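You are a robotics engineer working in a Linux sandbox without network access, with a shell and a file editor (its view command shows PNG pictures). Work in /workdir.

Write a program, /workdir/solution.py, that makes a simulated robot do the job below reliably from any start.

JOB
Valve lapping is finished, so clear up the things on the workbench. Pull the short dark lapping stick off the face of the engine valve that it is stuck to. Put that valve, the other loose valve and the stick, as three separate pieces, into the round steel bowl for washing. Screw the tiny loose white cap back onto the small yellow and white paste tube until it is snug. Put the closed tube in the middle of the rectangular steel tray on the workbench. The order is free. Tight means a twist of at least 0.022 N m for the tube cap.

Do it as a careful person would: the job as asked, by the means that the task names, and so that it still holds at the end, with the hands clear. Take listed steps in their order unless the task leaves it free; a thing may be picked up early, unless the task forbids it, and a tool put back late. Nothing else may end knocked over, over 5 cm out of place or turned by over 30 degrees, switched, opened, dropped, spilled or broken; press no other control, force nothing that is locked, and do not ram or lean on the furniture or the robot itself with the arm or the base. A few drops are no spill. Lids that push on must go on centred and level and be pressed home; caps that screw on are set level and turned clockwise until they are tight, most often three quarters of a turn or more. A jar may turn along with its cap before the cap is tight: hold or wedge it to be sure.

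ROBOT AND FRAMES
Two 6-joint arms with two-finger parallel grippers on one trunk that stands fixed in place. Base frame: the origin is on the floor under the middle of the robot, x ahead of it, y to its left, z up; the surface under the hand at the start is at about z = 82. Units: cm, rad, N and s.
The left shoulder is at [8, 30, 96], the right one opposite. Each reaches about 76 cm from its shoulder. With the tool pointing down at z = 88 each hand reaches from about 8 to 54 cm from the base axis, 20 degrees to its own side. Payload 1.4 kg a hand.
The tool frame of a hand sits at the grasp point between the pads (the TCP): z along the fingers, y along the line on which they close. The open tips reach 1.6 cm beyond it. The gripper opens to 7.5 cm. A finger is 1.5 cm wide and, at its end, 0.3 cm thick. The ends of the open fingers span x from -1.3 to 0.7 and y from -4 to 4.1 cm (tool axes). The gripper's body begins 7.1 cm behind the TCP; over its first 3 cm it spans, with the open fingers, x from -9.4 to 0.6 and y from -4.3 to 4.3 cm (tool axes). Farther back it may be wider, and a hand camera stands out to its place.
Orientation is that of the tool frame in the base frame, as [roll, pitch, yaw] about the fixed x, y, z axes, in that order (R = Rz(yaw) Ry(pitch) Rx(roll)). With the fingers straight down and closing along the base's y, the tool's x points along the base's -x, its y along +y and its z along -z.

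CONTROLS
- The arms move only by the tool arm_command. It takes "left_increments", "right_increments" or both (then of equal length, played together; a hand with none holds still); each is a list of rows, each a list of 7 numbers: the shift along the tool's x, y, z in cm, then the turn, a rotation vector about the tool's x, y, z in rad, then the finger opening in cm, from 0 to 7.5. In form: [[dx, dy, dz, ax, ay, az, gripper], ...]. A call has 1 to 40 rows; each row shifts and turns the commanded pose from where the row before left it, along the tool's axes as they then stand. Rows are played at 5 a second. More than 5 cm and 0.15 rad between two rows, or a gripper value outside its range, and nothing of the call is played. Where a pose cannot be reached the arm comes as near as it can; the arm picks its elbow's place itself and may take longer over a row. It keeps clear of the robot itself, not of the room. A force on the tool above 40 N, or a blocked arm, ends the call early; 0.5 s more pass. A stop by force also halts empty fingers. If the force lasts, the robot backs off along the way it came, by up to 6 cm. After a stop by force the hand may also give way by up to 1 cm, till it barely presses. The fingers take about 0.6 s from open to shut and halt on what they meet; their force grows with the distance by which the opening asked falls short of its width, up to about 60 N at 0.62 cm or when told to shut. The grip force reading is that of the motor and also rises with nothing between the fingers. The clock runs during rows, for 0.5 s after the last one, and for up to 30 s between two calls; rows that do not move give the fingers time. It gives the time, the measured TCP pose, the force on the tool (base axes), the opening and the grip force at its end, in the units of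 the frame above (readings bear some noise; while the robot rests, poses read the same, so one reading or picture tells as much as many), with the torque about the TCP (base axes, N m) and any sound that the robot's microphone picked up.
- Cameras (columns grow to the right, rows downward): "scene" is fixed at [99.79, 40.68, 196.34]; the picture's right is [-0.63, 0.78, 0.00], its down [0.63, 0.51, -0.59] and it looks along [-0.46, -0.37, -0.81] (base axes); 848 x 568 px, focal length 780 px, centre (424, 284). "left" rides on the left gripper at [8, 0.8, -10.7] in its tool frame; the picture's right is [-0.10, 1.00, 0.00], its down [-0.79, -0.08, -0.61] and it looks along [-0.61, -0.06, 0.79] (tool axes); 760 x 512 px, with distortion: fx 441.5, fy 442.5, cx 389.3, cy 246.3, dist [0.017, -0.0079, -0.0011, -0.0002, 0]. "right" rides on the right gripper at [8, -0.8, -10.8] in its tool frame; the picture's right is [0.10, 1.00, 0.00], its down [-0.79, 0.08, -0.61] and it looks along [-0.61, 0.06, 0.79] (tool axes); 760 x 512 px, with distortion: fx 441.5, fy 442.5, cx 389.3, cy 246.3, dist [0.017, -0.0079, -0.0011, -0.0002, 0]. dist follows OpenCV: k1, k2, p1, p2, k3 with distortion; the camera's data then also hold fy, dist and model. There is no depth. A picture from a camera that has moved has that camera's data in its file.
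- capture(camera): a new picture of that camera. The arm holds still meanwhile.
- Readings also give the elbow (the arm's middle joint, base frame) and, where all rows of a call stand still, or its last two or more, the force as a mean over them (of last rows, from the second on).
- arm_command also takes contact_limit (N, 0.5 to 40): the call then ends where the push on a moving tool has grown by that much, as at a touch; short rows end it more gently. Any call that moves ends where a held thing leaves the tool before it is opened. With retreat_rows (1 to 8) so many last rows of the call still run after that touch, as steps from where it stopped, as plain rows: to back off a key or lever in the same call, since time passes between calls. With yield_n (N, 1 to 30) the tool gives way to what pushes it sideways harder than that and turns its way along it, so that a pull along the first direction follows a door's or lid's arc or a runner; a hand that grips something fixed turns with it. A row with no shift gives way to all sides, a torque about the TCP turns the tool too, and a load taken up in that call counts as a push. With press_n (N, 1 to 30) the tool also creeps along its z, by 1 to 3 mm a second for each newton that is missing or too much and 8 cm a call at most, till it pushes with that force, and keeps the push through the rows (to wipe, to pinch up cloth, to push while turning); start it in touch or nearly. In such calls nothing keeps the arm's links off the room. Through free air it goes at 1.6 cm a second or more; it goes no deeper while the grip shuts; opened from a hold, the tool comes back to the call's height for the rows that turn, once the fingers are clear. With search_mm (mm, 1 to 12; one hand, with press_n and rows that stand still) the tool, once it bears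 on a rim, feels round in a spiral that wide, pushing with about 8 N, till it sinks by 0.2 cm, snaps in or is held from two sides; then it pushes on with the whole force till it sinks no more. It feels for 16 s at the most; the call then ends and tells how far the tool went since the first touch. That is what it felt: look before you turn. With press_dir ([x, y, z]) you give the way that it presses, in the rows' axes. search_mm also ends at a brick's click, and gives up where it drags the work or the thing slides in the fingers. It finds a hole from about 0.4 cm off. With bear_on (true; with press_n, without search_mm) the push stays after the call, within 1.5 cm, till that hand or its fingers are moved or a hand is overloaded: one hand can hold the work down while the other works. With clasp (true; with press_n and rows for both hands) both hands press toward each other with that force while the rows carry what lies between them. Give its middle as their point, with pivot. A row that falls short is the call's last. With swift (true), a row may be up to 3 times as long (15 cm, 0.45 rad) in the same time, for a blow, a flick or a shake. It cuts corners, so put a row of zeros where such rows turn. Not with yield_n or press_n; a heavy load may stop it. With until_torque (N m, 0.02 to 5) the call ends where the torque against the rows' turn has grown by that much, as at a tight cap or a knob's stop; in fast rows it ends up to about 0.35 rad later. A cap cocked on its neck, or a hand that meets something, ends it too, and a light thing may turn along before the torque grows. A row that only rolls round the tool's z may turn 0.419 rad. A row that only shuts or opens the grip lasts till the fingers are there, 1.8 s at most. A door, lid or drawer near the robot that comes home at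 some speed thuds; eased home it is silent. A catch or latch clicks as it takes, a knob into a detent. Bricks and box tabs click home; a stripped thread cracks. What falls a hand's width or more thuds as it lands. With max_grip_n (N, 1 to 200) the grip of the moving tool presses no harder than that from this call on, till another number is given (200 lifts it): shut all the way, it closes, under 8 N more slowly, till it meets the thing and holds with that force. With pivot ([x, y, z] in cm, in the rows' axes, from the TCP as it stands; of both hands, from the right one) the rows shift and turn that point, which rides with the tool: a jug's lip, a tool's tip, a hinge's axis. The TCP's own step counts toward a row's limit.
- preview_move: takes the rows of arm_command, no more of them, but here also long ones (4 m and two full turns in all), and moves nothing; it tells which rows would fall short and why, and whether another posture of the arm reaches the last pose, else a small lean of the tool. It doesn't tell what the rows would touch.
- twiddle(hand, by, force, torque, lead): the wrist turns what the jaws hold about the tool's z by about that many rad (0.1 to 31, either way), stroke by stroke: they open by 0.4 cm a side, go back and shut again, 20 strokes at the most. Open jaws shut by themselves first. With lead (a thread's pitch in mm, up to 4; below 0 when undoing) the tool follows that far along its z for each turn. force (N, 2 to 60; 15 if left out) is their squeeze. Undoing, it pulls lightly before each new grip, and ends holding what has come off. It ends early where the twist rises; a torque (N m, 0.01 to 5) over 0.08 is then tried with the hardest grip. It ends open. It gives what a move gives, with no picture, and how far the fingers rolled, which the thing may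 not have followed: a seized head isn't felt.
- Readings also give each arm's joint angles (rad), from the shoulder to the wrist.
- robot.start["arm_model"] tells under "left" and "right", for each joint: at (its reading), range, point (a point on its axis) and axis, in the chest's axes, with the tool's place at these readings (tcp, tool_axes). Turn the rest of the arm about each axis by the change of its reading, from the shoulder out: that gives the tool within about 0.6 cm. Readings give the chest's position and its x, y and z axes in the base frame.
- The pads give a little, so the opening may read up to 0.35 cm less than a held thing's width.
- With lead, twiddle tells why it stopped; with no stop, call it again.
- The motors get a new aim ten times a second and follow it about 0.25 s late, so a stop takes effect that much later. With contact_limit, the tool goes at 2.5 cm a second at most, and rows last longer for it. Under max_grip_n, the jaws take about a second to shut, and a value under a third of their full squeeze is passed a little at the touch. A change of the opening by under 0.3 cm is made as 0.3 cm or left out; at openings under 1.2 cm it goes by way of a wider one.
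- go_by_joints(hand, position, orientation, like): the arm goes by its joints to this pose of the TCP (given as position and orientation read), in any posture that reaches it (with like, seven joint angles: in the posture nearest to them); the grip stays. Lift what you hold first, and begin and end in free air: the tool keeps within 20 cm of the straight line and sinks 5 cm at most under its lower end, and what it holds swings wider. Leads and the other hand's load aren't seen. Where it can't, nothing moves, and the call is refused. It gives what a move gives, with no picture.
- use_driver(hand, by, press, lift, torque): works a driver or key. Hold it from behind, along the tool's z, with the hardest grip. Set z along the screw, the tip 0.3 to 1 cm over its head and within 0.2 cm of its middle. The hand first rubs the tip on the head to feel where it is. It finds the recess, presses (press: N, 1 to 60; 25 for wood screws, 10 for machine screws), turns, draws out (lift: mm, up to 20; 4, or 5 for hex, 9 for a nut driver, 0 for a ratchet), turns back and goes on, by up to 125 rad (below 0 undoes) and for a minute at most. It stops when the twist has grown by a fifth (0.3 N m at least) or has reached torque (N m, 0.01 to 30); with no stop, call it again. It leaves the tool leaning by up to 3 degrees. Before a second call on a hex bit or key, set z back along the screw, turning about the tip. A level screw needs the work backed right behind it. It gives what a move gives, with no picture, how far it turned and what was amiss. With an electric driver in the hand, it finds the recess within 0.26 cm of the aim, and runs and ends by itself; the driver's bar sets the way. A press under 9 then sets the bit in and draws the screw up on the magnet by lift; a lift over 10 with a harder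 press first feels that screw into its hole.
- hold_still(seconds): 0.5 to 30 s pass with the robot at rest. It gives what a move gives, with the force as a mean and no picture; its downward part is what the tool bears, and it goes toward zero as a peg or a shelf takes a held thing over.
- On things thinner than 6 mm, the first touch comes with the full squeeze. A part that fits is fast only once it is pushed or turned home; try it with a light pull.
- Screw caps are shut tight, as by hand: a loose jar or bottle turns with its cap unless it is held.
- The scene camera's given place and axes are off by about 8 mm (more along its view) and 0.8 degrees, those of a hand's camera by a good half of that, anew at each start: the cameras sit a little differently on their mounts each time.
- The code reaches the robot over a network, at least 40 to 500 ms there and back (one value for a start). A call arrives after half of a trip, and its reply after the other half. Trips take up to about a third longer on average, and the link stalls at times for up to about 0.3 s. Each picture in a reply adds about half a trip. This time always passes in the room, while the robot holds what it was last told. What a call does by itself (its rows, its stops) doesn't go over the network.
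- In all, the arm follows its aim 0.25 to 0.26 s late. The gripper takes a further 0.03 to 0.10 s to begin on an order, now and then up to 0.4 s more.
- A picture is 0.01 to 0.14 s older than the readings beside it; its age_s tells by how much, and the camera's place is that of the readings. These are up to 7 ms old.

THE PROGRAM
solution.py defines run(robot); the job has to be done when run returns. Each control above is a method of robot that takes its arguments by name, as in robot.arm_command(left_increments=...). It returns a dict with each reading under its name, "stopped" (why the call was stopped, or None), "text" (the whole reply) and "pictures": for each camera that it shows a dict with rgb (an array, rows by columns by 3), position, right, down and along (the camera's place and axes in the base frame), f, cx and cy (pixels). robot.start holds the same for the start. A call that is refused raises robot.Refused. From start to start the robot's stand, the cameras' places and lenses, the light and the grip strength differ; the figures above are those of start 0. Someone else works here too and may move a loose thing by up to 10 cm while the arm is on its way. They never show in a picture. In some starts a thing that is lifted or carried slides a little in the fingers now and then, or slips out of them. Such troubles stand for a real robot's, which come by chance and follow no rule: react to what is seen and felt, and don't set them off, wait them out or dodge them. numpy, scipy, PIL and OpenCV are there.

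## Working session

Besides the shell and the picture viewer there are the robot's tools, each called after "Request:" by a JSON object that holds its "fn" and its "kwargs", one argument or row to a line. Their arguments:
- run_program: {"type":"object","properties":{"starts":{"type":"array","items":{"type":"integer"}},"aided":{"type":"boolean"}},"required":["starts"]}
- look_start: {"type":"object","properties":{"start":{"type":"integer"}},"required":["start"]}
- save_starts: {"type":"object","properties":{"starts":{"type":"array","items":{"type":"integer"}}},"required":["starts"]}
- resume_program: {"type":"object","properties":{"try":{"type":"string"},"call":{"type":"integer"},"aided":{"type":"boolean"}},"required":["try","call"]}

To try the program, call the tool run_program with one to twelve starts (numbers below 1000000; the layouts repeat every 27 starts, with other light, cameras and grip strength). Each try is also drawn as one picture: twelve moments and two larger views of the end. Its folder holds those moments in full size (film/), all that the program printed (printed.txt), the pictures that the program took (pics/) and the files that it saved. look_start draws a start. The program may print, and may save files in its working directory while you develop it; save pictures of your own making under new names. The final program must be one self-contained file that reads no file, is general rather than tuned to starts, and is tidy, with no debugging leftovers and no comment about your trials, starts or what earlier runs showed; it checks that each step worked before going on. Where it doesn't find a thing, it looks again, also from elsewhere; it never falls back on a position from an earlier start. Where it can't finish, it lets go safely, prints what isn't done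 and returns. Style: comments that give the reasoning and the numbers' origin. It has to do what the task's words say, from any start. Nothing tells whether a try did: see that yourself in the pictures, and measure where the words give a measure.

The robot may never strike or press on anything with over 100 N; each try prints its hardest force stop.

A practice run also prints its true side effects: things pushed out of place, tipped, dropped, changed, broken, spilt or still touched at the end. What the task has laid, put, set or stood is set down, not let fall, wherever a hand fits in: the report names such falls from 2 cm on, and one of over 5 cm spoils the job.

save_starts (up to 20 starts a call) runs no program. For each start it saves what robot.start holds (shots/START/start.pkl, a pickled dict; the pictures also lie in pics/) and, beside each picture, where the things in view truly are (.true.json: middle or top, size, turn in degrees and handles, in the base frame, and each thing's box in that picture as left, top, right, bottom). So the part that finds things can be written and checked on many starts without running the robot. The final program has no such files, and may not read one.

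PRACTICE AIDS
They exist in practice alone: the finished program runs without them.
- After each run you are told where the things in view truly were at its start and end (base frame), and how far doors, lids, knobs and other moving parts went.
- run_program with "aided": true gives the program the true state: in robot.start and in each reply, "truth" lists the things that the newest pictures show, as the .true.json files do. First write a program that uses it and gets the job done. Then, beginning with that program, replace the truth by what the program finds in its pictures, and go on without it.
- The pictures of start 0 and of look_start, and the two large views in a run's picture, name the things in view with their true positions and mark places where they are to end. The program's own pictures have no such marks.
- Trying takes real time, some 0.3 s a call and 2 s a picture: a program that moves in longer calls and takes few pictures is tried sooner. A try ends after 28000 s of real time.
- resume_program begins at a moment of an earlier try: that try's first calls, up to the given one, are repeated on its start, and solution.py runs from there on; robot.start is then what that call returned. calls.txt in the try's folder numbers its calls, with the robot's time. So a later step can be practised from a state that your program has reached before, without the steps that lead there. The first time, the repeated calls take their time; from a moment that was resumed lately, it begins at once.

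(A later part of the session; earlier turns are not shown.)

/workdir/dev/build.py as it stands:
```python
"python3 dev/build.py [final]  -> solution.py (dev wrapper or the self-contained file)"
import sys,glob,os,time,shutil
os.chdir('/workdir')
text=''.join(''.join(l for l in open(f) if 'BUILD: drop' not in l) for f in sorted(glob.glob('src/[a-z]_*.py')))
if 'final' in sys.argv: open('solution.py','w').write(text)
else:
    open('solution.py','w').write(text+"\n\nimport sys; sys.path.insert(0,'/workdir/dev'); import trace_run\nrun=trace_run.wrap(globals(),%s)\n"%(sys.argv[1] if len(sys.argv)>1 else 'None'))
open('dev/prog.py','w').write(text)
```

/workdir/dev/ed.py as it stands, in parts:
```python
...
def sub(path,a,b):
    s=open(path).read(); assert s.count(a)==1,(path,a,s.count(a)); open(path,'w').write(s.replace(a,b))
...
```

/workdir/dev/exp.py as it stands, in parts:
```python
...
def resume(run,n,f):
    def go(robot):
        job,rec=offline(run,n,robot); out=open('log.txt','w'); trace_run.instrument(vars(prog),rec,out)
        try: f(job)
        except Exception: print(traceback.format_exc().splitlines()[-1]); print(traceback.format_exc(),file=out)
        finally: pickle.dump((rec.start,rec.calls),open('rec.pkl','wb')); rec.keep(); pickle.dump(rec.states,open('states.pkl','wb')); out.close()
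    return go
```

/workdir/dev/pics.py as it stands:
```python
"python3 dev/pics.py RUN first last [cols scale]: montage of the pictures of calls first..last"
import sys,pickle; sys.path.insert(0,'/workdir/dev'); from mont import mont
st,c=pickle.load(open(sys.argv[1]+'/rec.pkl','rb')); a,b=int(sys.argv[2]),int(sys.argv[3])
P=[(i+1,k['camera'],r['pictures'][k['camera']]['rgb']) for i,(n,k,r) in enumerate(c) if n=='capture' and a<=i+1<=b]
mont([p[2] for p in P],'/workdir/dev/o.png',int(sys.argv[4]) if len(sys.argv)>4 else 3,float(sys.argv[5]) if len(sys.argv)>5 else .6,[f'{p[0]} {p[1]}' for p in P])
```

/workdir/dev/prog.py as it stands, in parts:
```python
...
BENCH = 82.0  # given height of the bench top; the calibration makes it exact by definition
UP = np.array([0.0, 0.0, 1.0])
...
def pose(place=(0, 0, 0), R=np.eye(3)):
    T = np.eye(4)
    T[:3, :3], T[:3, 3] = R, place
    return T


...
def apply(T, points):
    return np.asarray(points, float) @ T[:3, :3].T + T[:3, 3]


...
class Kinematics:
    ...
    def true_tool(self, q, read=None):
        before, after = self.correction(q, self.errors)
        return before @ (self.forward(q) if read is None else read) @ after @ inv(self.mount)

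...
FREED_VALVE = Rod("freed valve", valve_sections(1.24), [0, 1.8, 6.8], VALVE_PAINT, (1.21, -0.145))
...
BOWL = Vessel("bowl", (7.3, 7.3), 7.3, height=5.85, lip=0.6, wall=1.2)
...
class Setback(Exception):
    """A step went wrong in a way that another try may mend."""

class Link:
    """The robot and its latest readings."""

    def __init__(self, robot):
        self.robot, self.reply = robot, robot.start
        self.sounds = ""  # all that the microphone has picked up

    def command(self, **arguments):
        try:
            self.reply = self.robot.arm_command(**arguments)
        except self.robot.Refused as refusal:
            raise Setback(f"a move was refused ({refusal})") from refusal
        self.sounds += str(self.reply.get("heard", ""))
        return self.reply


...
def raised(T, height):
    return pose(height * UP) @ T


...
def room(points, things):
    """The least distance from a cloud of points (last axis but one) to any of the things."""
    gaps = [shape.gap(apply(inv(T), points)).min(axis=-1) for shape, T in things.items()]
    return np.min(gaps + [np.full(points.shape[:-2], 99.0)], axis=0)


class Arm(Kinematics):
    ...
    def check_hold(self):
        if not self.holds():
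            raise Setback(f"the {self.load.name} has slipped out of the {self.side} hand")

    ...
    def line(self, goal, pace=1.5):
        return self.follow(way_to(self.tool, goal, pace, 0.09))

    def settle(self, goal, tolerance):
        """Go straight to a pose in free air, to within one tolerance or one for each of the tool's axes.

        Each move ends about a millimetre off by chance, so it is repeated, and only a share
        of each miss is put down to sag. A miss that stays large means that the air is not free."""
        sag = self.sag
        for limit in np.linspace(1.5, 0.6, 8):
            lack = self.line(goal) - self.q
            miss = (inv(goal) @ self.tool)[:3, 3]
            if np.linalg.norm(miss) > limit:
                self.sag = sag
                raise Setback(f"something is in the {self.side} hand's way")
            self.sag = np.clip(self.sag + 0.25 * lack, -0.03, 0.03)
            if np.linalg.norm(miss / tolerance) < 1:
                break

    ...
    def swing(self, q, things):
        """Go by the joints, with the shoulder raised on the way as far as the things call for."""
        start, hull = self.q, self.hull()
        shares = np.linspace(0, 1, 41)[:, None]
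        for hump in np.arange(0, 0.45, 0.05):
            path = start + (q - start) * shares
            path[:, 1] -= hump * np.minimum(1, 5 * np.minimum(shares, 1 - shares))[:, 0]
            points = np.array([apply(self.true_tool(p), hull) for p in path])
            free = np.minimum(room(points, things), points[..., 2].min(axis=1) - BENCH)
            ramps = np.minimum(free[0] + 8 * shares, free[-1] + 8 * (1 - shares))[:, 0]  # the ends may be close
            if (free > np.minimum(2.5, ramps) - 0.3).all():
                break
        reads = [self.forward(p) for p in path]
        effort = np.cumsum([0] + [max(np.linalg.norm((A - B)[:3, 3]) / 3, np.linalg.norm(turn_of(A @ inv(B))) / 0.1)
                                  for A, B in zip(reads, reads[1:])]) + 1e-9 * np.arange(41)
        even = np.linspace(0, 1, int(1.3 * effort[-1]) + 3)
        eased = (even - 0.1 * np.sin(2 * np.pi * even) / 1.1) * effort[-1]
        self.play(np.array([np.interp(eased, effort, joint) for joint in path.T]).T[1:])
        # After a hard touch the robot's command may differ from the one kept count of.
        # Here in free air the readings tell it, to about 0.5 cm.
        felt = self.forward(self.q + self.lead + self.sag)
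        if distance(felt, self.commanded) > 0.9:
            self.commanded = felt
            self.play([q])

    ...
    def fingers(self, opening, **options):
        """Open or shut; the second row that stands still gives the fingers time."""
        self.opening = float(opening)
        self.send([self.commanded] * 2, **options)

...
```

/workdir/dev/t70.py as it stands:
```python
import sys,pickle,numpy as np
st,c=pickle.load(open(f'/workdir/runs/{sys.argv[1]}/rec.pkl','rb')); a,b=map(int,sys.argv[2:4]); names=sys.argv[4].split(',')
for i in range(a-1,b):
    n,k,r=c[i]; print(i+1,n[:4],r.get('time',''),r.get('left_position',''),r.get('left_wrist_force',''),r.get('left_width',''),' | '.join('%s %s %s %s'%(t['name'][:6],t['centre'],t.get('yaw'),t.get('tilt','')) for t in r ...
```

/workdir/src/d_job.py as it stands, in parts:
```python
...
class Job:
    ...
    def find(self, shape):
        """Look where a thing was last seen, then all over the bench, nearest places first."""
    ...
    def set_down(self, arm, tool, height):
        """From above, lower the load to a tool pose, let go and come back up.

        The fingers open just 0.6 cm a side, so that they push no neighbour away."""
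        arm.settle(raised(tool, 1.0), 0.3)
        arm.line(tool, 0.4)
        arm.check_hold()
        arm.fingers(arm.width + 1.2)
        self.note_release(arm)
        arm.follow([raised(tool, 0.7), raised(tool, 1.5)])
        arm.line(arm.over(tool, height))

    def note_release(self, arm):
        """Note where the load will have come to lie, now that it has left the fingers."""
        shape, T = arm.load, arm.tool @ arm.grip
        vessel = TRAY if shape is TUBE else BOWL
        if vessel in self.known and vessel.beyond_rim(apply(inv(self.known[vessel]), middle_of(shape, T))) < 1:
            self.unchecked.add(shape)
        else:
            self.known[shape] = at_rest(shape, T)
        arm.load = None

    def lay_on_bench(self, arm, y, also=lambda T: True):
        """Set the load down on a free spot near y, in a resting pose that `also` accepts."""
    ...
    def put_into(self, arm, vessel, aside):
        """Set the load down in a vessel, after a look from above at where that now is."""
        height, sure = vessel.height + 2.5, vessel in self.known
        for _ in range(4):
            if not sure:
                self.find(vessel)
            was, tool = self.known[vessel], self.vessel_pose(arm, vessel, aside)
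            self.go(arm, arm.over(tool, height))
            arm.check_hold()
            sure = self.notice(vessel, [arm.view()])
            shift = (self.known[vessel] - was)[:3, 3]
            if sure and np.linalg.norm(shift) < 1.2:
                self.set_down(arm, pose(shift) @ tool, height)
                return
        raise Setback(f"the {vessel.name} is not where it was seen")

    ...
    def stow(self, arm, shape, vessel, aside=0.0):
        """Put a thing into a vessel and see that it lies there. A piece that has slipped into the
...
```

View /workdir/dev/o.png

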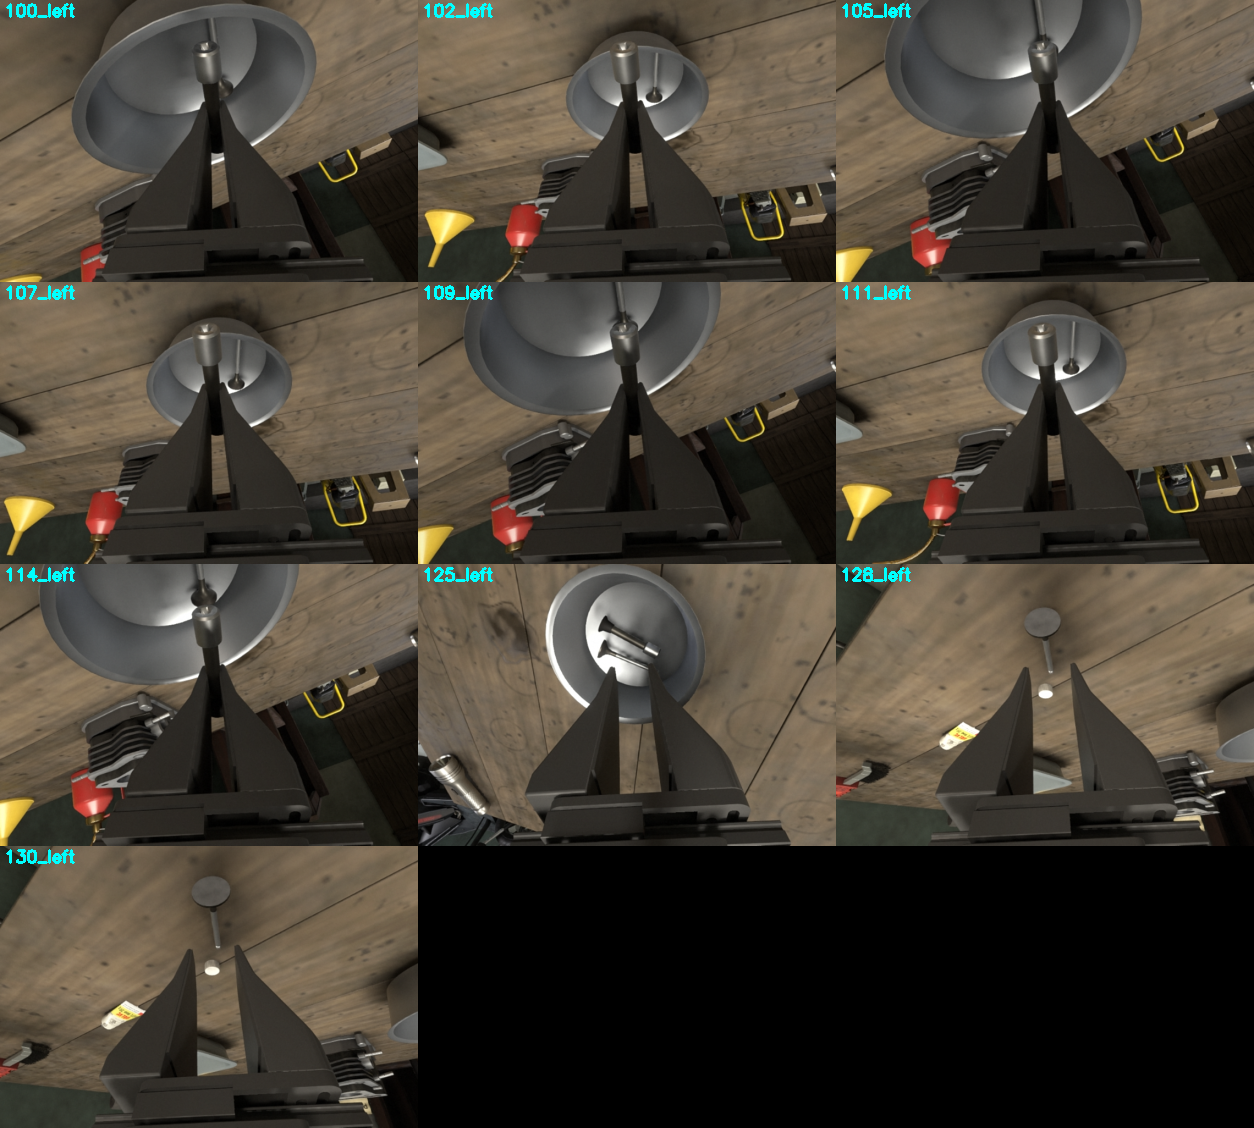

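```bash
cd /workdir; timeout 100 python3 dev/t70.py 040_start157 93 125 intake,bowl | cut -c1-230; grep -n "" runs/040_start157/log.txt | sed -n 1,400p | grep -n -A60 "stow.*freed" | head -90 | cut -c1-200
```

```text
93 arm_ 239.8 [38.56, 5.02, 86.51] [-6.3, 5.6, -0.1] 2.38 intake [39.1, 5.4, 82.7] -140.0 82 | steel  [63.0, 28.0, 85.0] -90.0 0 
94 arm_ 240.6 [38.47, 5.21, 86.42] [-0.1, 0.5, -0.8] 2.38 intake [39.1, 5.4, 82.7] -140.0 82 | steel  [63.0, 28.0, 85.0] -90.0 0 
95 arm_ 242.3 [38.69, 5.21, 84.1] [-0.4, -1.4, 3.1] 2.38 intake [39.1, 5.4, 82.7] -140.0 82 | steel  [63.0, 28.0, 85.0] -90.0 0 
96 capt     intake [39.1, 5.4, 82.7] -140.0 82 | steel  [63.0, 28.0, 85.0] -90.0 0 
97 arm_ 244.2 [38.71, 5.24, 84.1] [-1.7, 0.5, 3.1] 0.35 intake [39.1, 5.3, 82.8] -140.0 82 | steel  [63.0, 28.0, 85.0] -90.0 0 
98 arm_ 245.7 [38.62, 5.32, 86.64] [-0.6, 0.0, -2.4] 0.35 intake [39.0, 5.4, 85.2] -140.0 82 | steel  [63.0, 28.0, 85.0] -90.0 0 
99 arm_ 249.8 [59.61, 25.99, 93.15] [5.7, -1.2, 1.4] 0.35 intake [60.4, 25.8, 91.2] -47.0 156 | steel  [65.0, 31.0, 85.0] -95.0 0 
100 capt     intake [60.4, 25.8, 91.2] -47.0 156 | steel  [65.0, 31.0, 85.0] -95.0 0 
101 arm_ 253.8 [61.74, 28.69, 93.69] [3.2, -1.2, 1.3] 0.35 intake [62.7, 28.7, 91.6] -51.0 161 | steel  [67.3, 33.8, 85.0] -97.0 0 
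102 capt     intake [62.8, 28.7, 91.7] -51.0 161 | steel  [67.3, 33.8, 85.0] -97.0 0 
103 arm_ 259.6 [64.01, 31.54, 93.51] [10.1, 1.0, 2.2] 0.35 intake [65.2, 31.5, 91.5] -47.0 162 | steel  [67.3, 33.8, 85.0] -97.0 0 
104 capt     intake [65.2, 31.5, 91.5] -47.0 162 | steel  [67.3, 33.8, 85.0] -97.0 0 
105 arm_ 263.0 [67.16, 31.44, 87.83] [-4.2, 0.7, 2.3] 0.35 intake [68.3, 31.7, 86.0] -47.0 162 | steel  [67.3, 33.8, 85.0] -97.0 0 
106 arm_ 263.9 [67.24, 31.66, 87.8] [-2.6, -1.0, 2.8] 0.35 intake [68.4, 31.7, 86.0] -47.0 162 | steel  [67.3, 33.8, 85.0] -97.0 0 
107 arm_ 265.7 [67.14, 31.74, 92.19] [-9.5, -1.2, -2.5] 0.35 intake [68.3, 31.8, 90.3] -47.0 162 | steel  [67.3, 33.8, 85.0] -97.0 0 
108 arm_ 269.8 [64.04, 31.32, 93.47] [-6.2, -1.2, -0.6] 0.35 intake [65.2, 31.4, 91.6] -48.0 160 | steel  [67.3, 33.8, 85.0] -97.0 0 
109 capt     intake [65.2, 31.4, 91.6] -48.0 160 | steel  [67.3, 33.8, 85.0] -97.0 0 
110 arm_ 273.1 [67.21, 31.38, 87.82] [-10.0, -0.7, 1.3] 0.35 intake [68.4, 31.7, 86.0] -48.0 161 | steel  [67.3, 33.8, 85.0] -97.0 0 
111 arm_ 274.0 [67.23, 31.42, 87.81] [-4.4, -0.2, 1.8] 0.35 intake [68.4, 31.7, 86.0] -48.0 161 | steel  [67.3, 33.8, 85.0] -97.0 0 
112 arm_ 275.7 [66.94, 31.62, 91.99] [-18.1, -1.6, -4.2] 0.35 intake [68.1, 31.7, 90.1] -48.0 160 | steel  [67.3, 33.8, 85.0] -97.0 0 
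113 arm_ 281.0 [37.55, 13.01, 87.63] [-0.8, 0.5, 0.9] 0.35 intake [38.0, 13.6, 85.5] -56.0 146 | steel  [67.3, 33.8, 85.0] -97.0 0 
114 arm_ 282.1 [38.92, 12.51, 86.23] [-4.7, 1.5, 5.3] 0.35 intake [39.2, 13.1, 84.5] -74.0 114 | steel  [67.3, 33.8, 85.0] -97.0 0 
115 arm_ 282.9 [38.86, 12.41, 86.21] [-0.3, 1.6, 6.9] 0.35 intake [39.2, 13.1, 84.5] -74.0 113 | steel  [67.3, 33.8, 85.0] -97.0 0 
116 arm_ 283.8 [38.91, 12.46, 86.18] [-3.7, 2.8, 5.4] 0.35 intake [39.2, 13.0, 84.4] -74.0 113 | steel  [67.3, 33.8, 85.0] -97.0 0 
117 arm_ 284.6 [38.86, 12.42, 86.17] [-1.1, 1.8, 7.1] 0.35 intake [39.2, 13.0, 84.4] -74.0 113 | steel  [67.3, 33.8, 85.0] -97.0 0 
118 arm_ 285.5 [38.86, 12.45, 86.14] [-1.6, 0.7, 7.7] 0.35 intake [39.2, 13.0, 84.4] -74.0 113 | steel  [67.3, 33.8, 85.0] -97.0 0 
119 arm_ 292.0 [63.98, 31.28, 93.75] [-15.1, -2.4, -3.4] 0.35 intake [64.8, 31.2, 92.1] -63.0 127 | steel  [67.3, 33.8, 85.0] -97.0 0 
120 capt     intake [64.8, 31.2, 92.1] -63.0 127 | steel  [67.3, 33.8, 85.0] -97.0 0 
121 arm_ 295.9 [66.72, 31.44, 87.07] [-13.8, -1.7, -0.1] 0.35 intake [67.5, 31.4, 85.5] -64.0 128 | steel  [67.3, 33.8, 85.0] -97.0 0 
122 arm_ 296.7 [66.77, 31.41, 87.06] [-13.3, -1.2, -0.8] 0.35 intake [67.6, 31.5, 85.5] -64.0 128 | steel  [67.3, 33.8, 85.0] -97.0 0 
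123 arm_ 297.6 [66.8, 31.46, 87.08] [-1.0, -0.4, 2.0] 0.35 intake [67.6, 31.5, 85.5] -64.0 128 | steel  [67.3, 33.8, 85.0] -97.0 0 
124 arm_ 298.5 [66.79, 31.45, 87.04] [-11.5, -1.3, 0.6] 0.35 intake [67.6, 31.5, 85.5] -64.0 128 | steel  [67.3, 33.8, 85.0] -97.0 0 
125 arm_ 299.3 [66.8, 31.38, 87.02] [-4.9, -0.3, 3.2] 0.35 intake [67.6, 31.5, 85.5] -64.0 128 | steel  [67.3, 33.8, 85.0] -97.0 0 
69:69: 88   215s stow left freed valve bowl -2.20
70-70: 88   215s take left freed valve
71-71: 90   232s    search freed valve [39.04  4.23 -0.85] 0.89 [0]
72-72: 92   236s    search freed valve [39.04  4.25 -0.85] 0.90 [0]
73-73: 94   241s    settle left [37.69  5.77 86.27] miss [-0.14 -0.09 -0.02] [-0.  -0.   0.1] q [ 0.66  0.42  1.78  0.57  1.56 -0.16] [2]
74-74: 96   242s outlined freed valve (.)
75-75: 97   244s    fingers left w 0.35 [1]
76-76: 97   244s    holds freed valve [ 2.53  0.   -0.16] [-0.88  0.    0.48] tip z 82.21
77-77: 98   246s put_into left bowl -2.20
78-78:100   250s    search bowl [64.48 30.66  0.  ] 0.90 [0]
79-79:102   254s    search bowl [66.91 33.6   0.  ] 0.89 [0]
80-80:104   260s    search bowl [66.96 33.52  0.  ] 0.94 [0]
81-81:104   260s set_down left T[65.85 31.44 85.35] x[-0.8  -0.21 -0.56] 8.35
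82-82:106   264s   SETBACK in set_down something is in the left hand's way
83-83:106   264s recover 
84:84:107   266s stow left freed valve bowl -2.20
85-85:107   266s take left freed valve
86-86:107   266s put_into left bowl -2.20
87-87:109   270s    search bowl [66.94 33.34  0.  ] 0.92 [0]
88-88:109   270s set_down left T[65.83 31.26 85.35] x[-0.8  -0.21 -0.56] 8.35
89-89:111   274s   SETBACK in set_down something is in the left hand's way
90-90:111   274s recover 
91-91:112   276s lay_on_bench left 10
92-92:113   281s set_down left T[37.13 13.   84.32] x[-0.96  0.   -0.3 ] 4.50
93-93:118   286s   SETBACK in set_down something is in the left hand's way
94-94:118   286s recover 
95:95:118   286s stow left freed valve bowl -2.20
96-96:118   286s take left freed valve
97-97:118   286s put_into left bowl -2.20
98-98:120   292s    search bowl [66.86 33.49  0.  ] 0.93 [0]
99-99:120   292s set_down left T[65.74 31.41 85.35] x[-0.8  -0.21 -0.56] 8.35
100-100:127   301s   SETBACK in set_down something is in the left hand's way
101-101:127   301s recover 
102-102:128   303s lay_on_bench left 10
103-103:129   308s set_down left T[37.13 13.   84.32] x[-0.96  0.   -0.3 ] 4.50
104-104:135   313s    settle left [37.13 13.   85.32] miss [0.08 0.01 0.28] [-0.  -0.3 -0.3] q [0.52 0.33 1.94 0.58 1.76 0.5 ] [6]
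105-105:137   316s    fingers left w 1.56 [1]
106:106:139   319s stow left freed valve bowl -2.20
107-107:139   319s take left freed valve
108-108:142   321s    search freed valve [39.48 13.36 -0.03] 0.86 [0]
109-109:146   327s    settle left [37.46 13.43 86.27] miss [-0.06  0.01  0.07] [-0.  -0.  -0.3] q [0.52 0.28 1.97 0.54 1.77 0.46] [4]
110-110:148   329s outlined freed valve (.)
111-111:149   331s    fingers left w 0.35 [1]
112-112:149   331s    holds freed valve [ 2.52  0.   -0.16] [-0.88 -0.01  0.48] tip z 82.19
113-113:150   332s put_into left bowl -2.20
114-114:152   338s    search bowl [66.92 33.45  0.  ] 0.94 [0]
115-115:152   338s set_down left T[65.8  31.4  85.34] x[-0.8  -0.21 -0.56] 8.35
116-116:160   348s   SETBACK in set_down something is in the left hand's way
117-117:160   348s close_tube 
118-118:160   348s take_cap 
119-119:160   348s take left cap
120-120:160   348s lay_on_bench left 10
121-121:161   355s set_down left T[37.12 13.03 84.29] x[-0.96  0.   -0.3 ] 4.50
122-122:169   362s    settle left [37.12 13.03 85.29] miss [0.04 0.15 0.57] [-0.2 -0.5  0.1] q [0.52 0.32 1.94 0.58 1.76 0.51] [8]
123-123:171   365s    fingers left w 1.56 [1]
124-124:175   370s    search cap [44.33  9.73  1.    0.  ] 0.86 [0]
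125-125:180   376s    settle left [44.33  9.73 86.18] miss [ 0.1  -0.11  0.02] [-0.2 -0.2  0.2] q [0.5  0.92 0.97 1.23 1.62 0.02] [5]
126-126:182   378s outlined cap (.)
127-127:183   382s    fingers left w 1.40 [1]
128-128:183   382s    holds cap [0.03 0.   1.83] [-0.  0. -1.] tip z 82.23
129-129:184   383s take right tube
130-130:187   391s    search tube [44.44 -5.52 -1.75] 0.76 [0]
131-131:188   396s    settle right [44.02 -7.88 86.16] miss [ 0.09  0.02 -0.15] [ 0.1 -0.   0. ] q [ 0.61  0.88  1.05  1.19  1.57 -0.75] [1]
132-132:190   398s outlined tube (.)
133-133:191   402s    fingers right w 2.61 [1]
134-134:191   402s    holds tube [1.92 0.   0.86] [ 1.    0.01 -0.05] tip z 82.30
135-135:194   412s    settle right [34.78  1.68 94.07] miss [-0.2  -0.12 -0.2 ] [-0.5  0.3  0.2] q [0.44 0.77 1.51 1.06 0.4  1.36] [1]
136-136:195   415s bring_cap 
137-137:198   418s    settle left [33.31  3.82 98.23] miss [ 0.07 -0.1  -0.05] [0.1 0.  0.1] q [ 0.75  0.27  1.51  1.    1.51 -0.18] [3]
138-138:200   418s    measure cap in left [ 0.14 -0.02  1.7 ] x[-0.02  0.02 -1.  ] fit 0.83 | tube in right [ 1.65 -0.02  0.97] x[ 1.   -0.06 -0.04] fit 0.66 | cap on tube [ 1.6  -0.1   0.15] tilt 4.7
139-139:201   421s    settle left [33.31  3.47 97.18] miss [-0.1  -0.15 -0.03] [0.1 0.  0.1] q [ 0.8   0.24  1.59  0.9   1.61 -0.19] [1]
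140-140:203   421s    measure cap in left [0.13 0.09 1.64] x[-0.01  0.03 -1.  ] fit 0.86 | tube in right [ 1.58 -0.02  1.03] x[ 1.   -0.06 -0.04] fit 0.68 | cap on tube [0.42 0.14 0.01] tilt 0.9 e [0.
141-141:204   426s    move_cap -175>-125 h 0.60 at [ 0.53  0.17 -0.13] F [-5.72 -3.47  1.38] Tz 0.070 [1]
142-142:205   427s    settle left [33.47  3.38 97.08] miss [-0.01  0.03  0.07] [ 0.  -0.  -0.1] q [0.7  0.24 1.61 0.92 1.59 0.59] [1]
143-143:205   427s catch_thread 0.30
144-144:206   428s    move_cap -125>-125 h -1.10 at [-0.3   0.07 -0.01] F [ 1.32  1.14 -5.58] Tz 0.029 [1]
145-145:207   433s    move_cap -125>-260 h -0.90 at [-0.33 -0.1   0.21] F [ 0.53  1.7  -0.67] Tz -0.050 [1]
146-146:208   435s    move_cap -260>-260 h 0.90 at [-0.19 -0.05 -0.04] F [-0.16  0.84  4.43] Tz -0.044 [1]
147-147:210   438s    fingers left w 2.81 [1]
148-148:211   439s    move_cap -260>-260 h 1.20 at [1.25 0.19 0.01] F [1.15 3.18 1.68] Tz 0.022 [1]
149-149:212   443s    move_cap -260>-175 h 1.20 at [ 0.99  0.27 -0.2 ] F [ 8.44 -1.49  0.93] Tz 0.068 [1]
150-150:212   443s tighten_cap 
151-151:213   444s    settle left [33.07  3.83 98.37] miss [-0.04  0.03 -0.03] [ 0.1  0.2 -0.2] q [ 0.79  0.25  1.52  1.    1.6  -0.2 ] [1]
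152-152:215   444s    measure tube in right [ 1.61 -0.03  1.09] x[ 1.   -0.06 -0.02] fit 0.69 | cap in right [ 1.38 -0.01  1.14] x[ 1.   -0.06 -0.05] fit 0.82 | cap on tube [-0.23 -0.01 -0.04] tilt 1.
153-153:215   444s turn_cap 0.23
154-154:215   444s grip_cap 0.23
155-155:216   448s    move_cap -175>-125 h 1.20 at [1.28 0.08 0.22] F [-2.53 -2.33  0.16] Tz 0.050 [1]
156-156:217   450s    settle left [33.41  3.76 96.98] miss [ 0.01 -0.13 -0.05] [-0.   0.2  0.1] q [0.68 0.23 1.63 0.9  1.55 0.58] [1]
157-157:218   452s    fingers left w 1.44 [1]
158-158:218   452s    holds cap [0.04 0.   1.64] [-0.    0.01 -1.  ] tip z 94.96
```

```bash
cd /workdir; timeout 100 python3 dev/t70.py 040_start157 126 172 intake,bowl | cut -c1-230; cat runs/040_start157/printed.txt; timeout 100 python3 dev/pics.py runs/040_start157 140 176 3 0.55
```

```text
126 arm_ 300.3 [66.83, 31.48, 87.05] [4.9, -0.3, 3.3] 0.35 intake [67.6, 31.5, 85.4] -64.0 127 | steel  [67.3, 33.8, 85.0] -97.0 0 
127 arm_ 301.1 [67.04, 31.23, 87.13] [12.4, 1.9, 3.8] 0.35 intake [67.8, 31.5, 85.5] -64.0 128 | steel  [67.3, 33.8, 85.0] -97.0 0 
128 arm_ 302.8 [66.77, 31.22, 91.4] [-5.1, 0.2, -2.6] 0.35 intake [67.6, 31.5, 89.6] -64.0 128 | steel  [67.3, 33.8, 85.0] -97.0 0 
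129 arm_ 307.9 [37.68, 13.1, 87.64] [0.8, 0.1, 2.1] 0.35 intake [37.9, 13.7, 85.9] -76.0 111 | steel  [67.3, 33.8, 85.0] -97.0 0 
130 arm_ 308.9 [38.04, 12.98, 85.99] [-1.4, 1.2, 6.9] 0.35 intake [38.2, 13.5, 84.3] -78.0 109 | steel  [67.3, 33.8, 85.0] -97.0 0 
131 arm_ 309.8 [38.04, 12.95, 85.99] [-4.7, 2.7, 6.9] 0.35 intake [38.2, 13.5, 84.3] -78.0 109 | steel  [67.3, 33.8, 85.0] -97.0 0 
132 arm_ 310.6 [38.07, 12.94, 85.94] [-2.9, 2.0, 5.1] 0.35 intake [38.3, 13.6, 84.2] -78.0 108 | steel  [67.3, 33.8, 85.0] -97.0 0 
133 arm_ 311.5 [38.15, 12.91, 85.86] [-1.6, 1.2, 7.3] 0.35 intake [38.3, 13.5, 84.2] -79.0 107 | steel  [67.3, 33.8, 85.0] -97.0 0 
134 arm_ 312.3 [38.2, 12.85, 85.75] [0.9, 1.0, 8.1] 0.35 intake [38.4, 13.5, 84.1] -79.0 106 | steel  [67.3, 33.8, 85.0] -97.0 0 
135 arm_ 313.2 [38.25, 12.82, 85.66] [-3.6, 2.4, 6.5] 0.35 intake [38.5, 13.5, 84.0] -80.0 104 | steel  [67.3, 33.8, 85.0] -97.0 0 
136 arm_ 314.6 [38.62, 12.59, 84.75] [-0.7, 0.8, 8.0] 0.35 intake [38.9, 13.3, 83.2] -90.0 90 | steel  [67.3, 33.8, 85.0] -97.0 0 
137 arm_ 316.3 [38.68, 12.71, 84.85] [1.0, -0.1, -0.6] 1.56 intake [39.1, 13.6, 82.8] -95.0 81 | steel  [67.3, 33.8, 85.0] -97.0 0 
138 arm_ 317.4 [38.29, 12.49, 85.31] [5.3, -2.0, -1.9] 1.56 intake [39.1, 13.6, 82.8] -95.0 81 | steel  [67.3, 33.8, 85.0] -97.0 0 
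139 arm_ 318.7 [37.02, 13.38, 88.21] [-0.6, 0.4, -3.5] 1.56 intake [39.1, 13.6, 82.8] -95.0 81 | steel  [67.3, 33.8, 85.0] -97.0 0 
140 arm_ 320.0 [36.57, 12.4, 88.78] [-1.5, 1.5, 1.8] 2.38 intake [39.1, 13.6, 82.8] -95.0 81 | steel  [67.3, 33.8, 85.0] -97.0 0 
141 arm_ 320.8 [36.27, 13.0, 89.68] [0.6, -0.8, -2.3] 2.38 intake [39.1, 13.6, 82.8] -95.0 81 | steel  [67.3, 33.8, 85.0] -97.0 0 
142 capt     intake [39.1, 13.6, 82.8] -95.0 81 | steel  [67.3, 33.8, 85.0] -97.0 0 
143 arm_ 324.7 [38.31, 13.57, 86.44] [-1.6, 0.4, 1.7] 2.38 intake [39.1, 13.6, 82.8] -95.0 81 | steel  [67.3, 33.8, 85.0] -97.0 0 
144 arm_ 325.6 [38.25, 13.4, 86.37] [-5.5, 3.3, -0.6] 2.38 intake [39.1, 13.6, 82.8] -95.0 81 | steel  [67.3, 33.8, 85.0] -97.0 0 
145 arm_ 326.4 [38.74, 13.24, 86.51] [0.6, -0.5, 0.9] 2.38 intake [39.1, 13.6, 82.8] -95.0 81 | steel  [67.3, 33.8, 85.0] -97.0 0 
146 arm_ 327.3 [38.43, 13.27, 86.44] [-0.6, 0.3, -0.7] 2.38 intake [39.1, 13.6, 82.8] -95.0 81 | steel  [67.3, 33.8, 85.0] -97.0 0 
147 arm_ 328.9 [38.48, 13.27, 84.08] [-0.2, -0.1, 2.7] 2.38 intake [39.1, 13.6, 82.8] -95.0 81 | steel  [67.3, 33.8, 85.0] -97.0 0 
148 capt     intake [39.1, 13.6, 82.8] -95.0 81 | steel  [67.3, 33.8, 85.0] -97.0 0 
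149 arm_ 330.9 [38.49, 13.32, 84.02] [0.0, 1.2, 1.9] 0.35 intake [39.0, 13.9, 82.8] -94.0 81 | steel  [67.3, 33.8, 85.0] -97.0 0 
150 arm_ 332.3 [38.37, 13.45, 86.55] [0.3, 0.5, -2.8] 0.51 intake [38.8, 13.9, 84.9] -86.0 123 | steel  [67.3, 33.8, 85.0] -97.0 0 
151 arm_ 338.3 [64.04, 31.62, 93.76] [-8.5, -1.5, -1.8] 0.35 intake [65.0, 31.7, 92.4] -77.0 136 | steel  [67.3, 33.8, 85.0] -97.0 0 
152 capt     intake [65.0, 31.7, 92.4] -77.0 136 | steel  [67.3, 33.8, 85.0] -97.0 0 
153 arm_ 341.8 [67.07, 31.62, 87.12] [-8.3, -0.3, 0.5] 0.35 intake [68.0, 32.0, 85.7] -77.0 138 | steel  [67.3, 33.8, 85.0] -97.0 0 
154 arm_ 342.7 [67.07, 31.57, 87.15] [7.9, 1.9, 4.3] 0.35 intake [68.0, 32.0, 85.7] -77.0 137 | steel  [67.3, 33.8, 85.0] -97.0 0 
155 arm_ 343.5 [67.06, 31.53, 87.14] [1.5, 0.7, 0.5] 0.35 intake [68.0, 32.0, 85.7] -77.0 137 | steel  [67.3, 33.8, 85.0] -97.0 0 
156 arm_ 344.4 [67.06, 31.57, 87.14] [2.3, -0.6, 2.7] 0.35 intake [68.0, 32.0, 85.7] -77.0 137 | steel  [67.3, 33.8, 85.0] -97.0 0 
157 arm_ 345.2 [67.07, 31.53, 87.17] [12.7, 1.5, 4.3] 0.35 intake [68.0, 32.0, 85.7] -77.0 138 | steel  [67.3, 33.8, 85.0] -97.0 0 
158 arm_ 346.0 [67.05, 31.53, 87.06] [6.1, 1.4, 5.1] 0.35 intake [68.0, 32.0, 85.7] -77.0 138 | steel  [67.3, 33.8, 85.0] -97.0 0 
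159 arm_ 346.9 [67.05, 31.52, 87.06] [5.2, 1.2, 4.2] 0.35 intake [68.0, 32.0, 85.7] -77.0 138 | steel  [67.3, 33.8, 85.0] -97.0 0 
160 arm_ 347.7 [67.04, 31.52, 87.06] [7.2, 0.7, 4.4] 0.35 intake [68.0, 32.0, 85.7] -77.0 138 | steel  [67.3, 33.8, 85.0] -97.0 0 
161 arm_ 354.7 [37.2, 13.37, 87.32] [2.9, -0.5, 0.5] 0.35 intake [37.6, 13.9, 85.7] -84.0 120 | steel  [67.3, 33.8, 85.0] -97.0 0 
162 arm_ 355.9 [37.93, 13.11, 86.26] [-0.5, -0.3, 7.0] 0.35 intake [38.3, 13.6, 84.7] -85.0 119 | steel  [67.3, 33.8, 85.0] -97.0 0 
163 arm_ 356.7 [37.9, 12.93, 86.15] [3.1, 0.3, 9.5] 0.35 intake [38.4, 13.6, 84.6] -85.0 117 | steel  [67.3, 33.8, 85.0] -97.0 0 
164 arm_ 357.6 [38.05, 12.97, 86.04] [-0.2, -0.1, 8.6] 0.35 intake [38.5, 13.6, 84.5] -85.0 115 | steel  [67.3, 33.8, 85.0] -97.0 0 
165 arm_ 358.4 [38.04, 12.94, 86.04] [0.3, 1.3, 9.0] 0.35 intake [38.5, 13.5, 84.5] -85.0 115 | steel  [67.3, 33.8, 85.0] -97.0 0 
166 arm_ 359.2 [38.08, 12.96, 86.03] [0.0, -0.5, 9.1] 0.35 intake [38.5, 13.5, 84.5] -85.0 115 | steel  [67.3, 33.8, 85.0] -97.0 0 
167 arm_ 360.1 [38.1, 12.91, 85.95] [0.0, 0.4, 8.0] 0.35 intake [38.5, 13.5, 84.5] -85.0 114 | steel  [67.3, 33.8, 85.0] -97.0 0 
168 arm_ 361.0 [38.1, 12.86, 85.98] [1.5, 0.6, 8.3] 0.35 intake [38.6, 13.5, 84.5] -85.0 114 | steel  [67.3, 33.8, 85.0] -97.0 0 
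169 arm_ 362.1 [38.19, 13.0, 85.92] [-4.0, 0.8, 7.7] 0.35 intake [38.6, 13.5, 84.4] -85.0 113 | steel  [67.3, 33.8, 85.0] -97.0 0 
170 arm_ 363.5 [38.4, 12.76, 85.41] [-1.2, 0.4, 9.1] 0.35 intake [38.9, 13.4, 84.0] -86.0 105 | steel  [67.3, 33.8, 85.0] -97.0 0 
171 arm_ 365.2 [38.42, 12.85, 85.49] [-0.2, 0.6, -0.2] 1.56 intake [40.0, 13.7, 82.8] -91.0 81 | steel  [67.3, 33.8, 85.0] -97.0 0 
172 arm_ 366.3 [37.75, 12.95, 85.5] [-3.3, 2.2, -1.6] 1.56 intake [40.0, 13.7, 82.7] -91.0 82 | steel  [67.3, 33.8, 85.0] -97.0 0 
Setback: something is in the left hand's way.
Setback: something is in the left hand's way.
Setback: something is in the left hand's way.
Setback: something is in the left hand's way.
Setback: something is in the left hand's way.
Not done: the freed valve into the bowl.
```

View /workdir/dev/o.png

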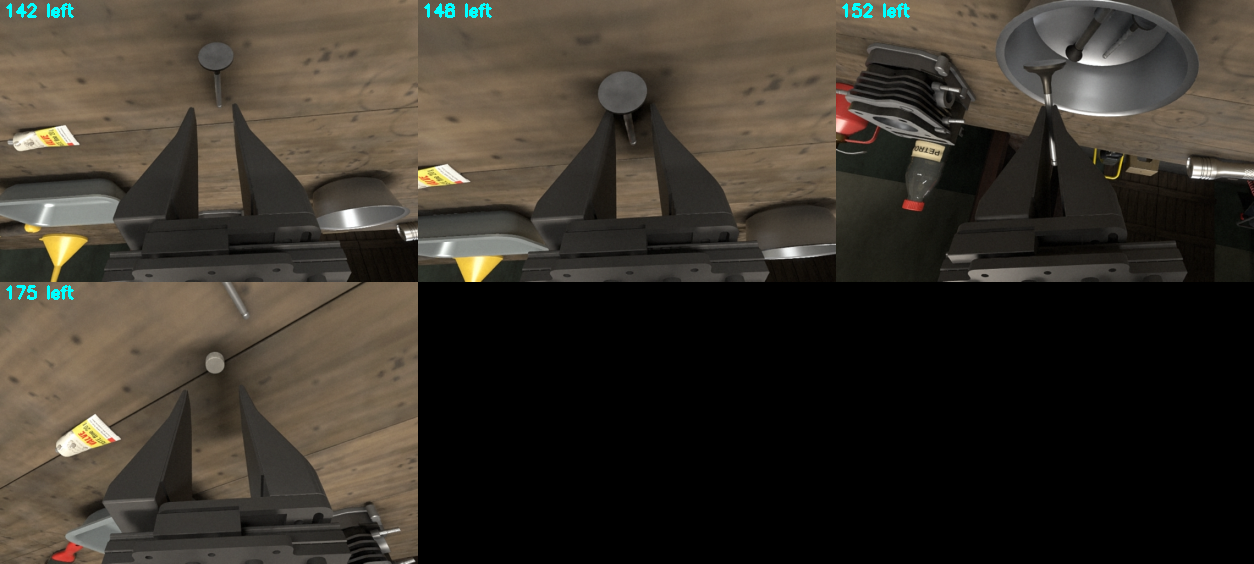

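```bash
cd /workdir; cat dev/ed.py; cat > /tmp/e1.py <<'E'
import sys; sys.path.insert(0,'/workdir/dev'); from ed import *
sub(C,'''class Link:''','''class Blocked(Setback):
    """A hand has not got to a pose that was thought to be in free air."""


class Link:''')
sub(C,'''                raise Setback(f"something is in the {self.side} hand's way")''','''                raise Blocked(f"something is in the {self.side} hand's way")''')
sub(C,'''        """Go by the joints, with the shoulder raised on the way as far as the things call for."""
        start, hull = self.q, self.hull()
''','''        """Go by the joints, with the shoulder raised on the way as far as the things call for.

        A load that swivels in the fingers hangs up to 6 cm below the TCP; even then it must clear the rims."""
        start, hull = self.q, self.hull()
        rims = {shape: T for shape, T in things.items() if isinstance(shape, Vessel) and self.load is not None}
''')
sub(C,'''            points = np.array([apply(self.true_tool(p), hull) for p in path])
            free = np.minimum(room(points, things), points[..., 2].min(axis=1) - BENCH)
''','''            tools = np.array([self.true_tool(p) for p in path])
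            points = np.array([apply(tool, hull) for tool in tools])
            hanging = room(tools[:, None, :3, 3] - 4.7 * UP, rims)  # a point that stands for a ball round it
            free = np.min([room(points, things), points[..., 2].min(axis=1) - BENCH, hanging], axis=0)
''')
sub(D,'''        arm.settle(raised(tool, 1.0), 0.3)
        arm.line(tool, 0.4)
        arm.check_hold()
''','''        try:
            arm.settle(raised(tool, 1.0), 0.3)
            arm.line(tool, 0.4)
        except Blocked:
            if np.linalg.norm((arm.tool - tool)[:3, 3]) > 4.6:  # a rim stops the hand higher up than a hanging load
                raise
            tool = self.lay_over(arm, tool)
        arm.check_hold()
''')
sub(D,'''    def note_release(self, arm):''','''    def lay_over(self, arm, tool):
        """Go on down to a tool pose after an early touch. Returns the pose that the hand gets to.

        A load that has swivelled stands on its heavy end. Held lightly and drawn along its
        length it turns level again; from another piece that has rolled under it, it slides off."""
        along = (tool @ arm.grip)[:3, 0] * [1, 1, 0]
        arm.line(arm.tool)  # takes the push off
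        arm.fingers(0, max_grip_n=5)
        arm.line(raised(pose(1.5 * along) @ tool, 1.0), 0.4)
        arm.line(tool, 0.4)
        arm.line(arm.tool)
        return arm.tool

    def note_release(self, arm):''')
sub(D,"height, sure = vessel.height + 2.5, vessel in self.known","height, sure = vessel.height + 4, vessel in self.known")
E
python3 /tmp/e1.py; python3 dev/build.py; cat dev/trace_run.py | head -80
cat > dev/t72.py <<'E'
from exp import *
def f(job):
    job.stow(job.left,FREED_VALVE,BOWL,-2.2); print('stowed')
def g(job):
    job.lay_on_bench(job.left,10); job.find(FREED_VALVE); print('found',job.known[FREED_VALVE])
E
cat > solution.py <<'E'
import sys; sys.path.insert(0,'/workdir/dev'); import exp,t72; run=exp.resume('040_start157',104,t72.f)
E
```

```text
A,B,C,D=['/workdir/src/%s.py'%n for n in('a_core','b_things','c_motion','d_job')]
def sub(path,a,b):
    s=open(path).read(); assert s.count(a)==1,(path,a,s.count(a)); open(path,'w').write(s.replace(a,b))
def span(path,a,b,new):
    "replace from marker a up to (not including) marker b; b=None: to the end"
    s=open(path).read(); assert s.count(a)==1,(a,s.count(a)); i=s.index(a); j=len(s) if b is None else s.index(b,i+1); open(path,'w').write(s[:i]+new+s[j:])
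"dev wrapper: records replies, logs steps to log.txt; replay=(run folder, n calls) replays those first"
import pickle,time,functools,traceback,numpy as np,cv2,os,sys
np.set_printoptions(precision=2,suppress=True,linewidth=200)
class Rec:
    def __init__(s,robot,old=None,n=0):
        s.robot=robot; s.Refused=robot.Refused if robot else RuntimeError; s.calls=[]; s.n=n; s.now=0
        s.start,s.old=pickle.load(open(old+'/rec.pkl','rb')) if old else (robot.start,[])
    job=None
    def keep(s):
        j=s.job; nm=lambda x:None if x is None else x.name
        s.__dict__.setdefault('states',{})[len(s.calls)]=j and dict(flags=(j.apart,j.capped,j.link.sounds,{k.name:[x.name for x in v] for k,v in j.stowed.items()},[x.name for x in j.unchecked]),known={k.name:T for k,T in j.known.items()},arms=[{k:(nm(v) if k=='load' else np.copy(v) if isinstance(v,np.ndarray) else v) for k,v in vars(a).items() if k!='link'} for a in j.arms])
    def __getattr__(s,n):
        def g(**k):
            i=len(s.calls); s.keep()
            if i<s.n:
                if i>=len(s.old): raise SystemExit('end of record')
                if s.old[i][0]!=n or set(s.old[i][1])!=set(k): raise SystemExit(f'replay differs at call {i+1}: {n} {list(k)} vs {s.old[i][0]} {list(s.old[i][1])}')
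                r=s.old[i][2]
            else: r=getattr(s.robot,n)(**k)
            s.calls.append((n,k,r)); s.now=r.get('time',s.now); s.hook(n,k,r); return r
        return g
def short(a):
    if hasattr(a,'side'): return a.side
    if hasattr(a,'name'): return a.name
    if isinstance(a,np.ndarray) and a.shape==(4,4): return 'T%s x%s'%(a[:3,3],a[:3,0])
    if isinstance(a,np.ndarray): return str(a) if a.size<8 else '..'
    if isinstance(a,(float,np.floating)): return '%.2f'%a
    if isinstance(a,(tuple,list)): return '('+', '.join(short(b) for b in a)+')' if len(a)<4 else '..'
    if isinstance(a,(int,bool,str,np.bool_,type(None))): return str(a)
    return '.'
def instrument(G,rec,out):
    def log(*a): print('%3d %5.0fs'%(len(rec.calls),rec.now),*a,file=out,flush=True)
    def hook(n,k,r):
        if r.get('stopped'): log('   STOP',r['stopped'])
        for a,b in r.items():
            if 'reach' in a or a=='heard': log('   !',a,b)
    rec.hook=hook; G['LOG']=log
    def traced(f,name,before,args=True):
        @functools.wraps(f)
        def g(*a,**k):
            txt=' '.join(x for x in (short(b) for b in a) if x not in('.','..')) if args else ''
            if before: log(name,txt)
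            n=len(rec.calls); t=time.process_time()
            try: r=f(*a,**k)
            except G['Setback'] as e:
                if not getattr(e,'told',0): log('  SETBACK in',name,e); e.told=1
                raise
            if not before: log('  ',name,txt,'->',short(r),'(%d calls %.1fs)'%(len(rec.calls)-n,time.process_time()-t))
            return r
        return g
    J,A=G['Job'],G['Arm']; init=J.__init__
    def init2(j,robot): init(j,robot); rec.job=j
    J.__init__=init2
    for n,f in list(vars(J).items()):
        if callable(f) and not n.startswith('_') and n not in('other','besides','choose','notice','free_spots','still_holds','over_nozzle','go','park','grasp_for','put_for','vessel_pose','measure','move_cap','shut_on','attempt','note_release','free_hand','stem_grip','leave_cap','measure_loads','cap_depth'): setattr(J,n,traced(f,n,True))
    for n in('calibrate_mount','calibrate_arms'): G[n]=traced(G[n],n,False,False)
    def after(o,n,fmt):
        f=getattr(o,n) if not isinstance(o,dict) else o[n]
        def g(*a,**k):
            c=len(rec.calls); r=f(*a,**k); log('  ',n,fmt(r,*a,**k),'[%d]'%(len(rec.calls)-c)); return r
        o.__setitem__(n,g) if isinstance(o,dict) else setattr(o,n,g)
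    inv,turn_of=G['inv'],G['turn_of']
    after(G,'search',lambda r,sh,*a,**k:'%s %s %.2f'%(sh.name,None if r[0] is None else np.r_[G['place_of'](sh,r[0])[:2],r[0][2,0],G['heading_of'](r[0])] if sh.name=='cap' else G['place_of'](sh,r[0]),r[1]))
    after(A,'settle',lambda r,arm,goal,*a,**k:'%s %s miss %s %s q %s'%(arm.side,goal[:3,3],(arm.tool-goal)[:3,3],np.degrees(turn_of(arm.tool@inv(goal))).round(1),arm.q))
    pl=A.play
    def pl2(arm,path):
        caller=sys._getframe(1); c=len(rec.calls); pl(arm,path); name=caller.f_code.co_name
        if name=='follow': name=caller.f_back.f_back.f_code.co_name if caller.f_back.f_code.co_name=='line' else 'follow'
        if name in('swing','settle'): print('%s %d %s %.2f %.2f e %.2f n %d'%(name,len(rec.calls),arm.side,G['distance'](arm.forward(arm.q+arm.lead+arm.sag),arm.commanded),np.linalg.norm((arm.forward(path[-1])-arm.forward(arm.q))[:3,3]),arm.q[2],len(path)),file=misses,flush=True)
    misses=open('misses.txt','w') if rec.robot else open(os.devnull,'w'); A.play=pl2
    so=J.shut_on
    def so2(job,arm,sh,T): so(job,arm,sh,T); log('   holds',sh.name,arm.grip[:3,3],arm.grip[:3,0],'tip z %.2f'%G['apply'](arm.tool,G['hand_hull'](arm.width))[:,2].min())
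    J.shut_on=so2
    after(A,'fingers',lambda r,arm,*a,**k:'%s w %.2f'%(arm.side,arm.width))
    def tq(job):
        r=job.link.reply; T=job.left.tool; return 'F %s Tz %.3f'%(np.array(r['left_wrist_force'])@T[:3,:3],np.array(r['left_ft_torque'])@T[:3,2])
    after(J,'move_cap',lambda r,job,a,b:'%.0f>%.0f h %.2f at %s %s'%(np.degrees(a[0]),np.degrees(b[0]),b[1],(inv(job.right.tool@job.right.grip)@job.left.tool@(job.left.grip if job.left.load else job.CAP_GRIP))[:3,3],tq(job)))
    after(G,'on_floor',lambda r,sh,ve,at,v:'%s %s %.2f'%(sh.name,np.r_[G['middle_of'](sh,r[0])-at[:3,3],G['heading_of'](r[0])],r[1]))
    si=J.seen_in; of=G['on_floor']; last=[]
    def of2(*a): last[:]=a; return of(*a)
```

Request:
{"fn": "resume_program", "kwargs": {
  "try": "040_start157",
  "call": 104,
  "aided": true
}}

```text
start 157: the program ran to its end; ended at 322 s after 19 calls; force stops 0; side effects: wash bowl was pushed out of place; picture: runs/041_start157/film.png
truly, at the start (base frame, cm): intake valve middle [51.9, 15.4, 83.5], turned -90.0 degrees; steel wash bowl middle [63.0, 28.0, 85.0], turned -90.0 degrees; exhaust valve middle [47.9, 25.2, 82.6], turned 148.0 degrees; lapping stick middle [45.9, 18.2, 82.9], turned -90.0 degrees; valve paste tube middle [45.0, -6.1, 82.9], turned 90.0 degrees; small steel tray middle [61.0, -12.0, 84.0], turned -90.0 degrees; wire brush middle [42.4, -38.6, 82.8], turned -90.0 degrees; tube cap middle [45.0, 10.0, 82.4], turned -90.0 degrees; paint brush middle [65.0, -38.0, 82.7], turned -70.0 degrees
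truly, at the end (base frame, cm): intake valve middle [68.4, 30.9, 85.8], turned -50.0 degrees; steel wash bowl middle [67.3, 33.8, 85.0], turned -97.0 degrees; exhaust valve middle [68.1, 36.1, 83.0], turned 40.0 degrees; lapping stick middle [67.6, 33.3, 83.2], turned -42.0 degrees; valve paste tube middle [45.0, -6.1, 82.9], turned 90.0 degrees; small steel tray middle [61.0, -12.0, 84.0], turned -90.0 degrees; wire brush middle [42.4, -38.6, 82.8], turned -90.0 degrees; left workbench drawer middle [49.7, 36.7, 67.0], slid to 0.0 (shut 0.0, open 32.0); tube cap middle [45.0, 10.0, 82.4], turned -90.0 degrees; cylinder head middle [83.4, 9.5, 86.5], turned 180.0 degrees; cotton rag middle [67.8, 67.6, 82.1], its own corners [[57.0, 78.3, 82.2], [57.1, 56.7, 82.2], [78.9, 56.8, 82.1], [78.5, 78.8, 82.2]], 98% lying open; right workbench drawer middle [49.7, -21.8, 67.0], slid to 0.0 (shut 0.0, open 32.0); paint brush middle [65.0, -38.0, 82.7], turned -70.0 degrees
truly, parts that move: left workbench drawer slides from 0 (shut) to 320 (open) mm: 0 at the start, 0 to 0 on the way, 0 at the end; right workbench drawer slides from 0 (shut) to 320 (open) mm: 0 at the start, 0 to 0 on the way, 0 at the end
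prog.Setback: the freed valve is not seen in the bowl
```

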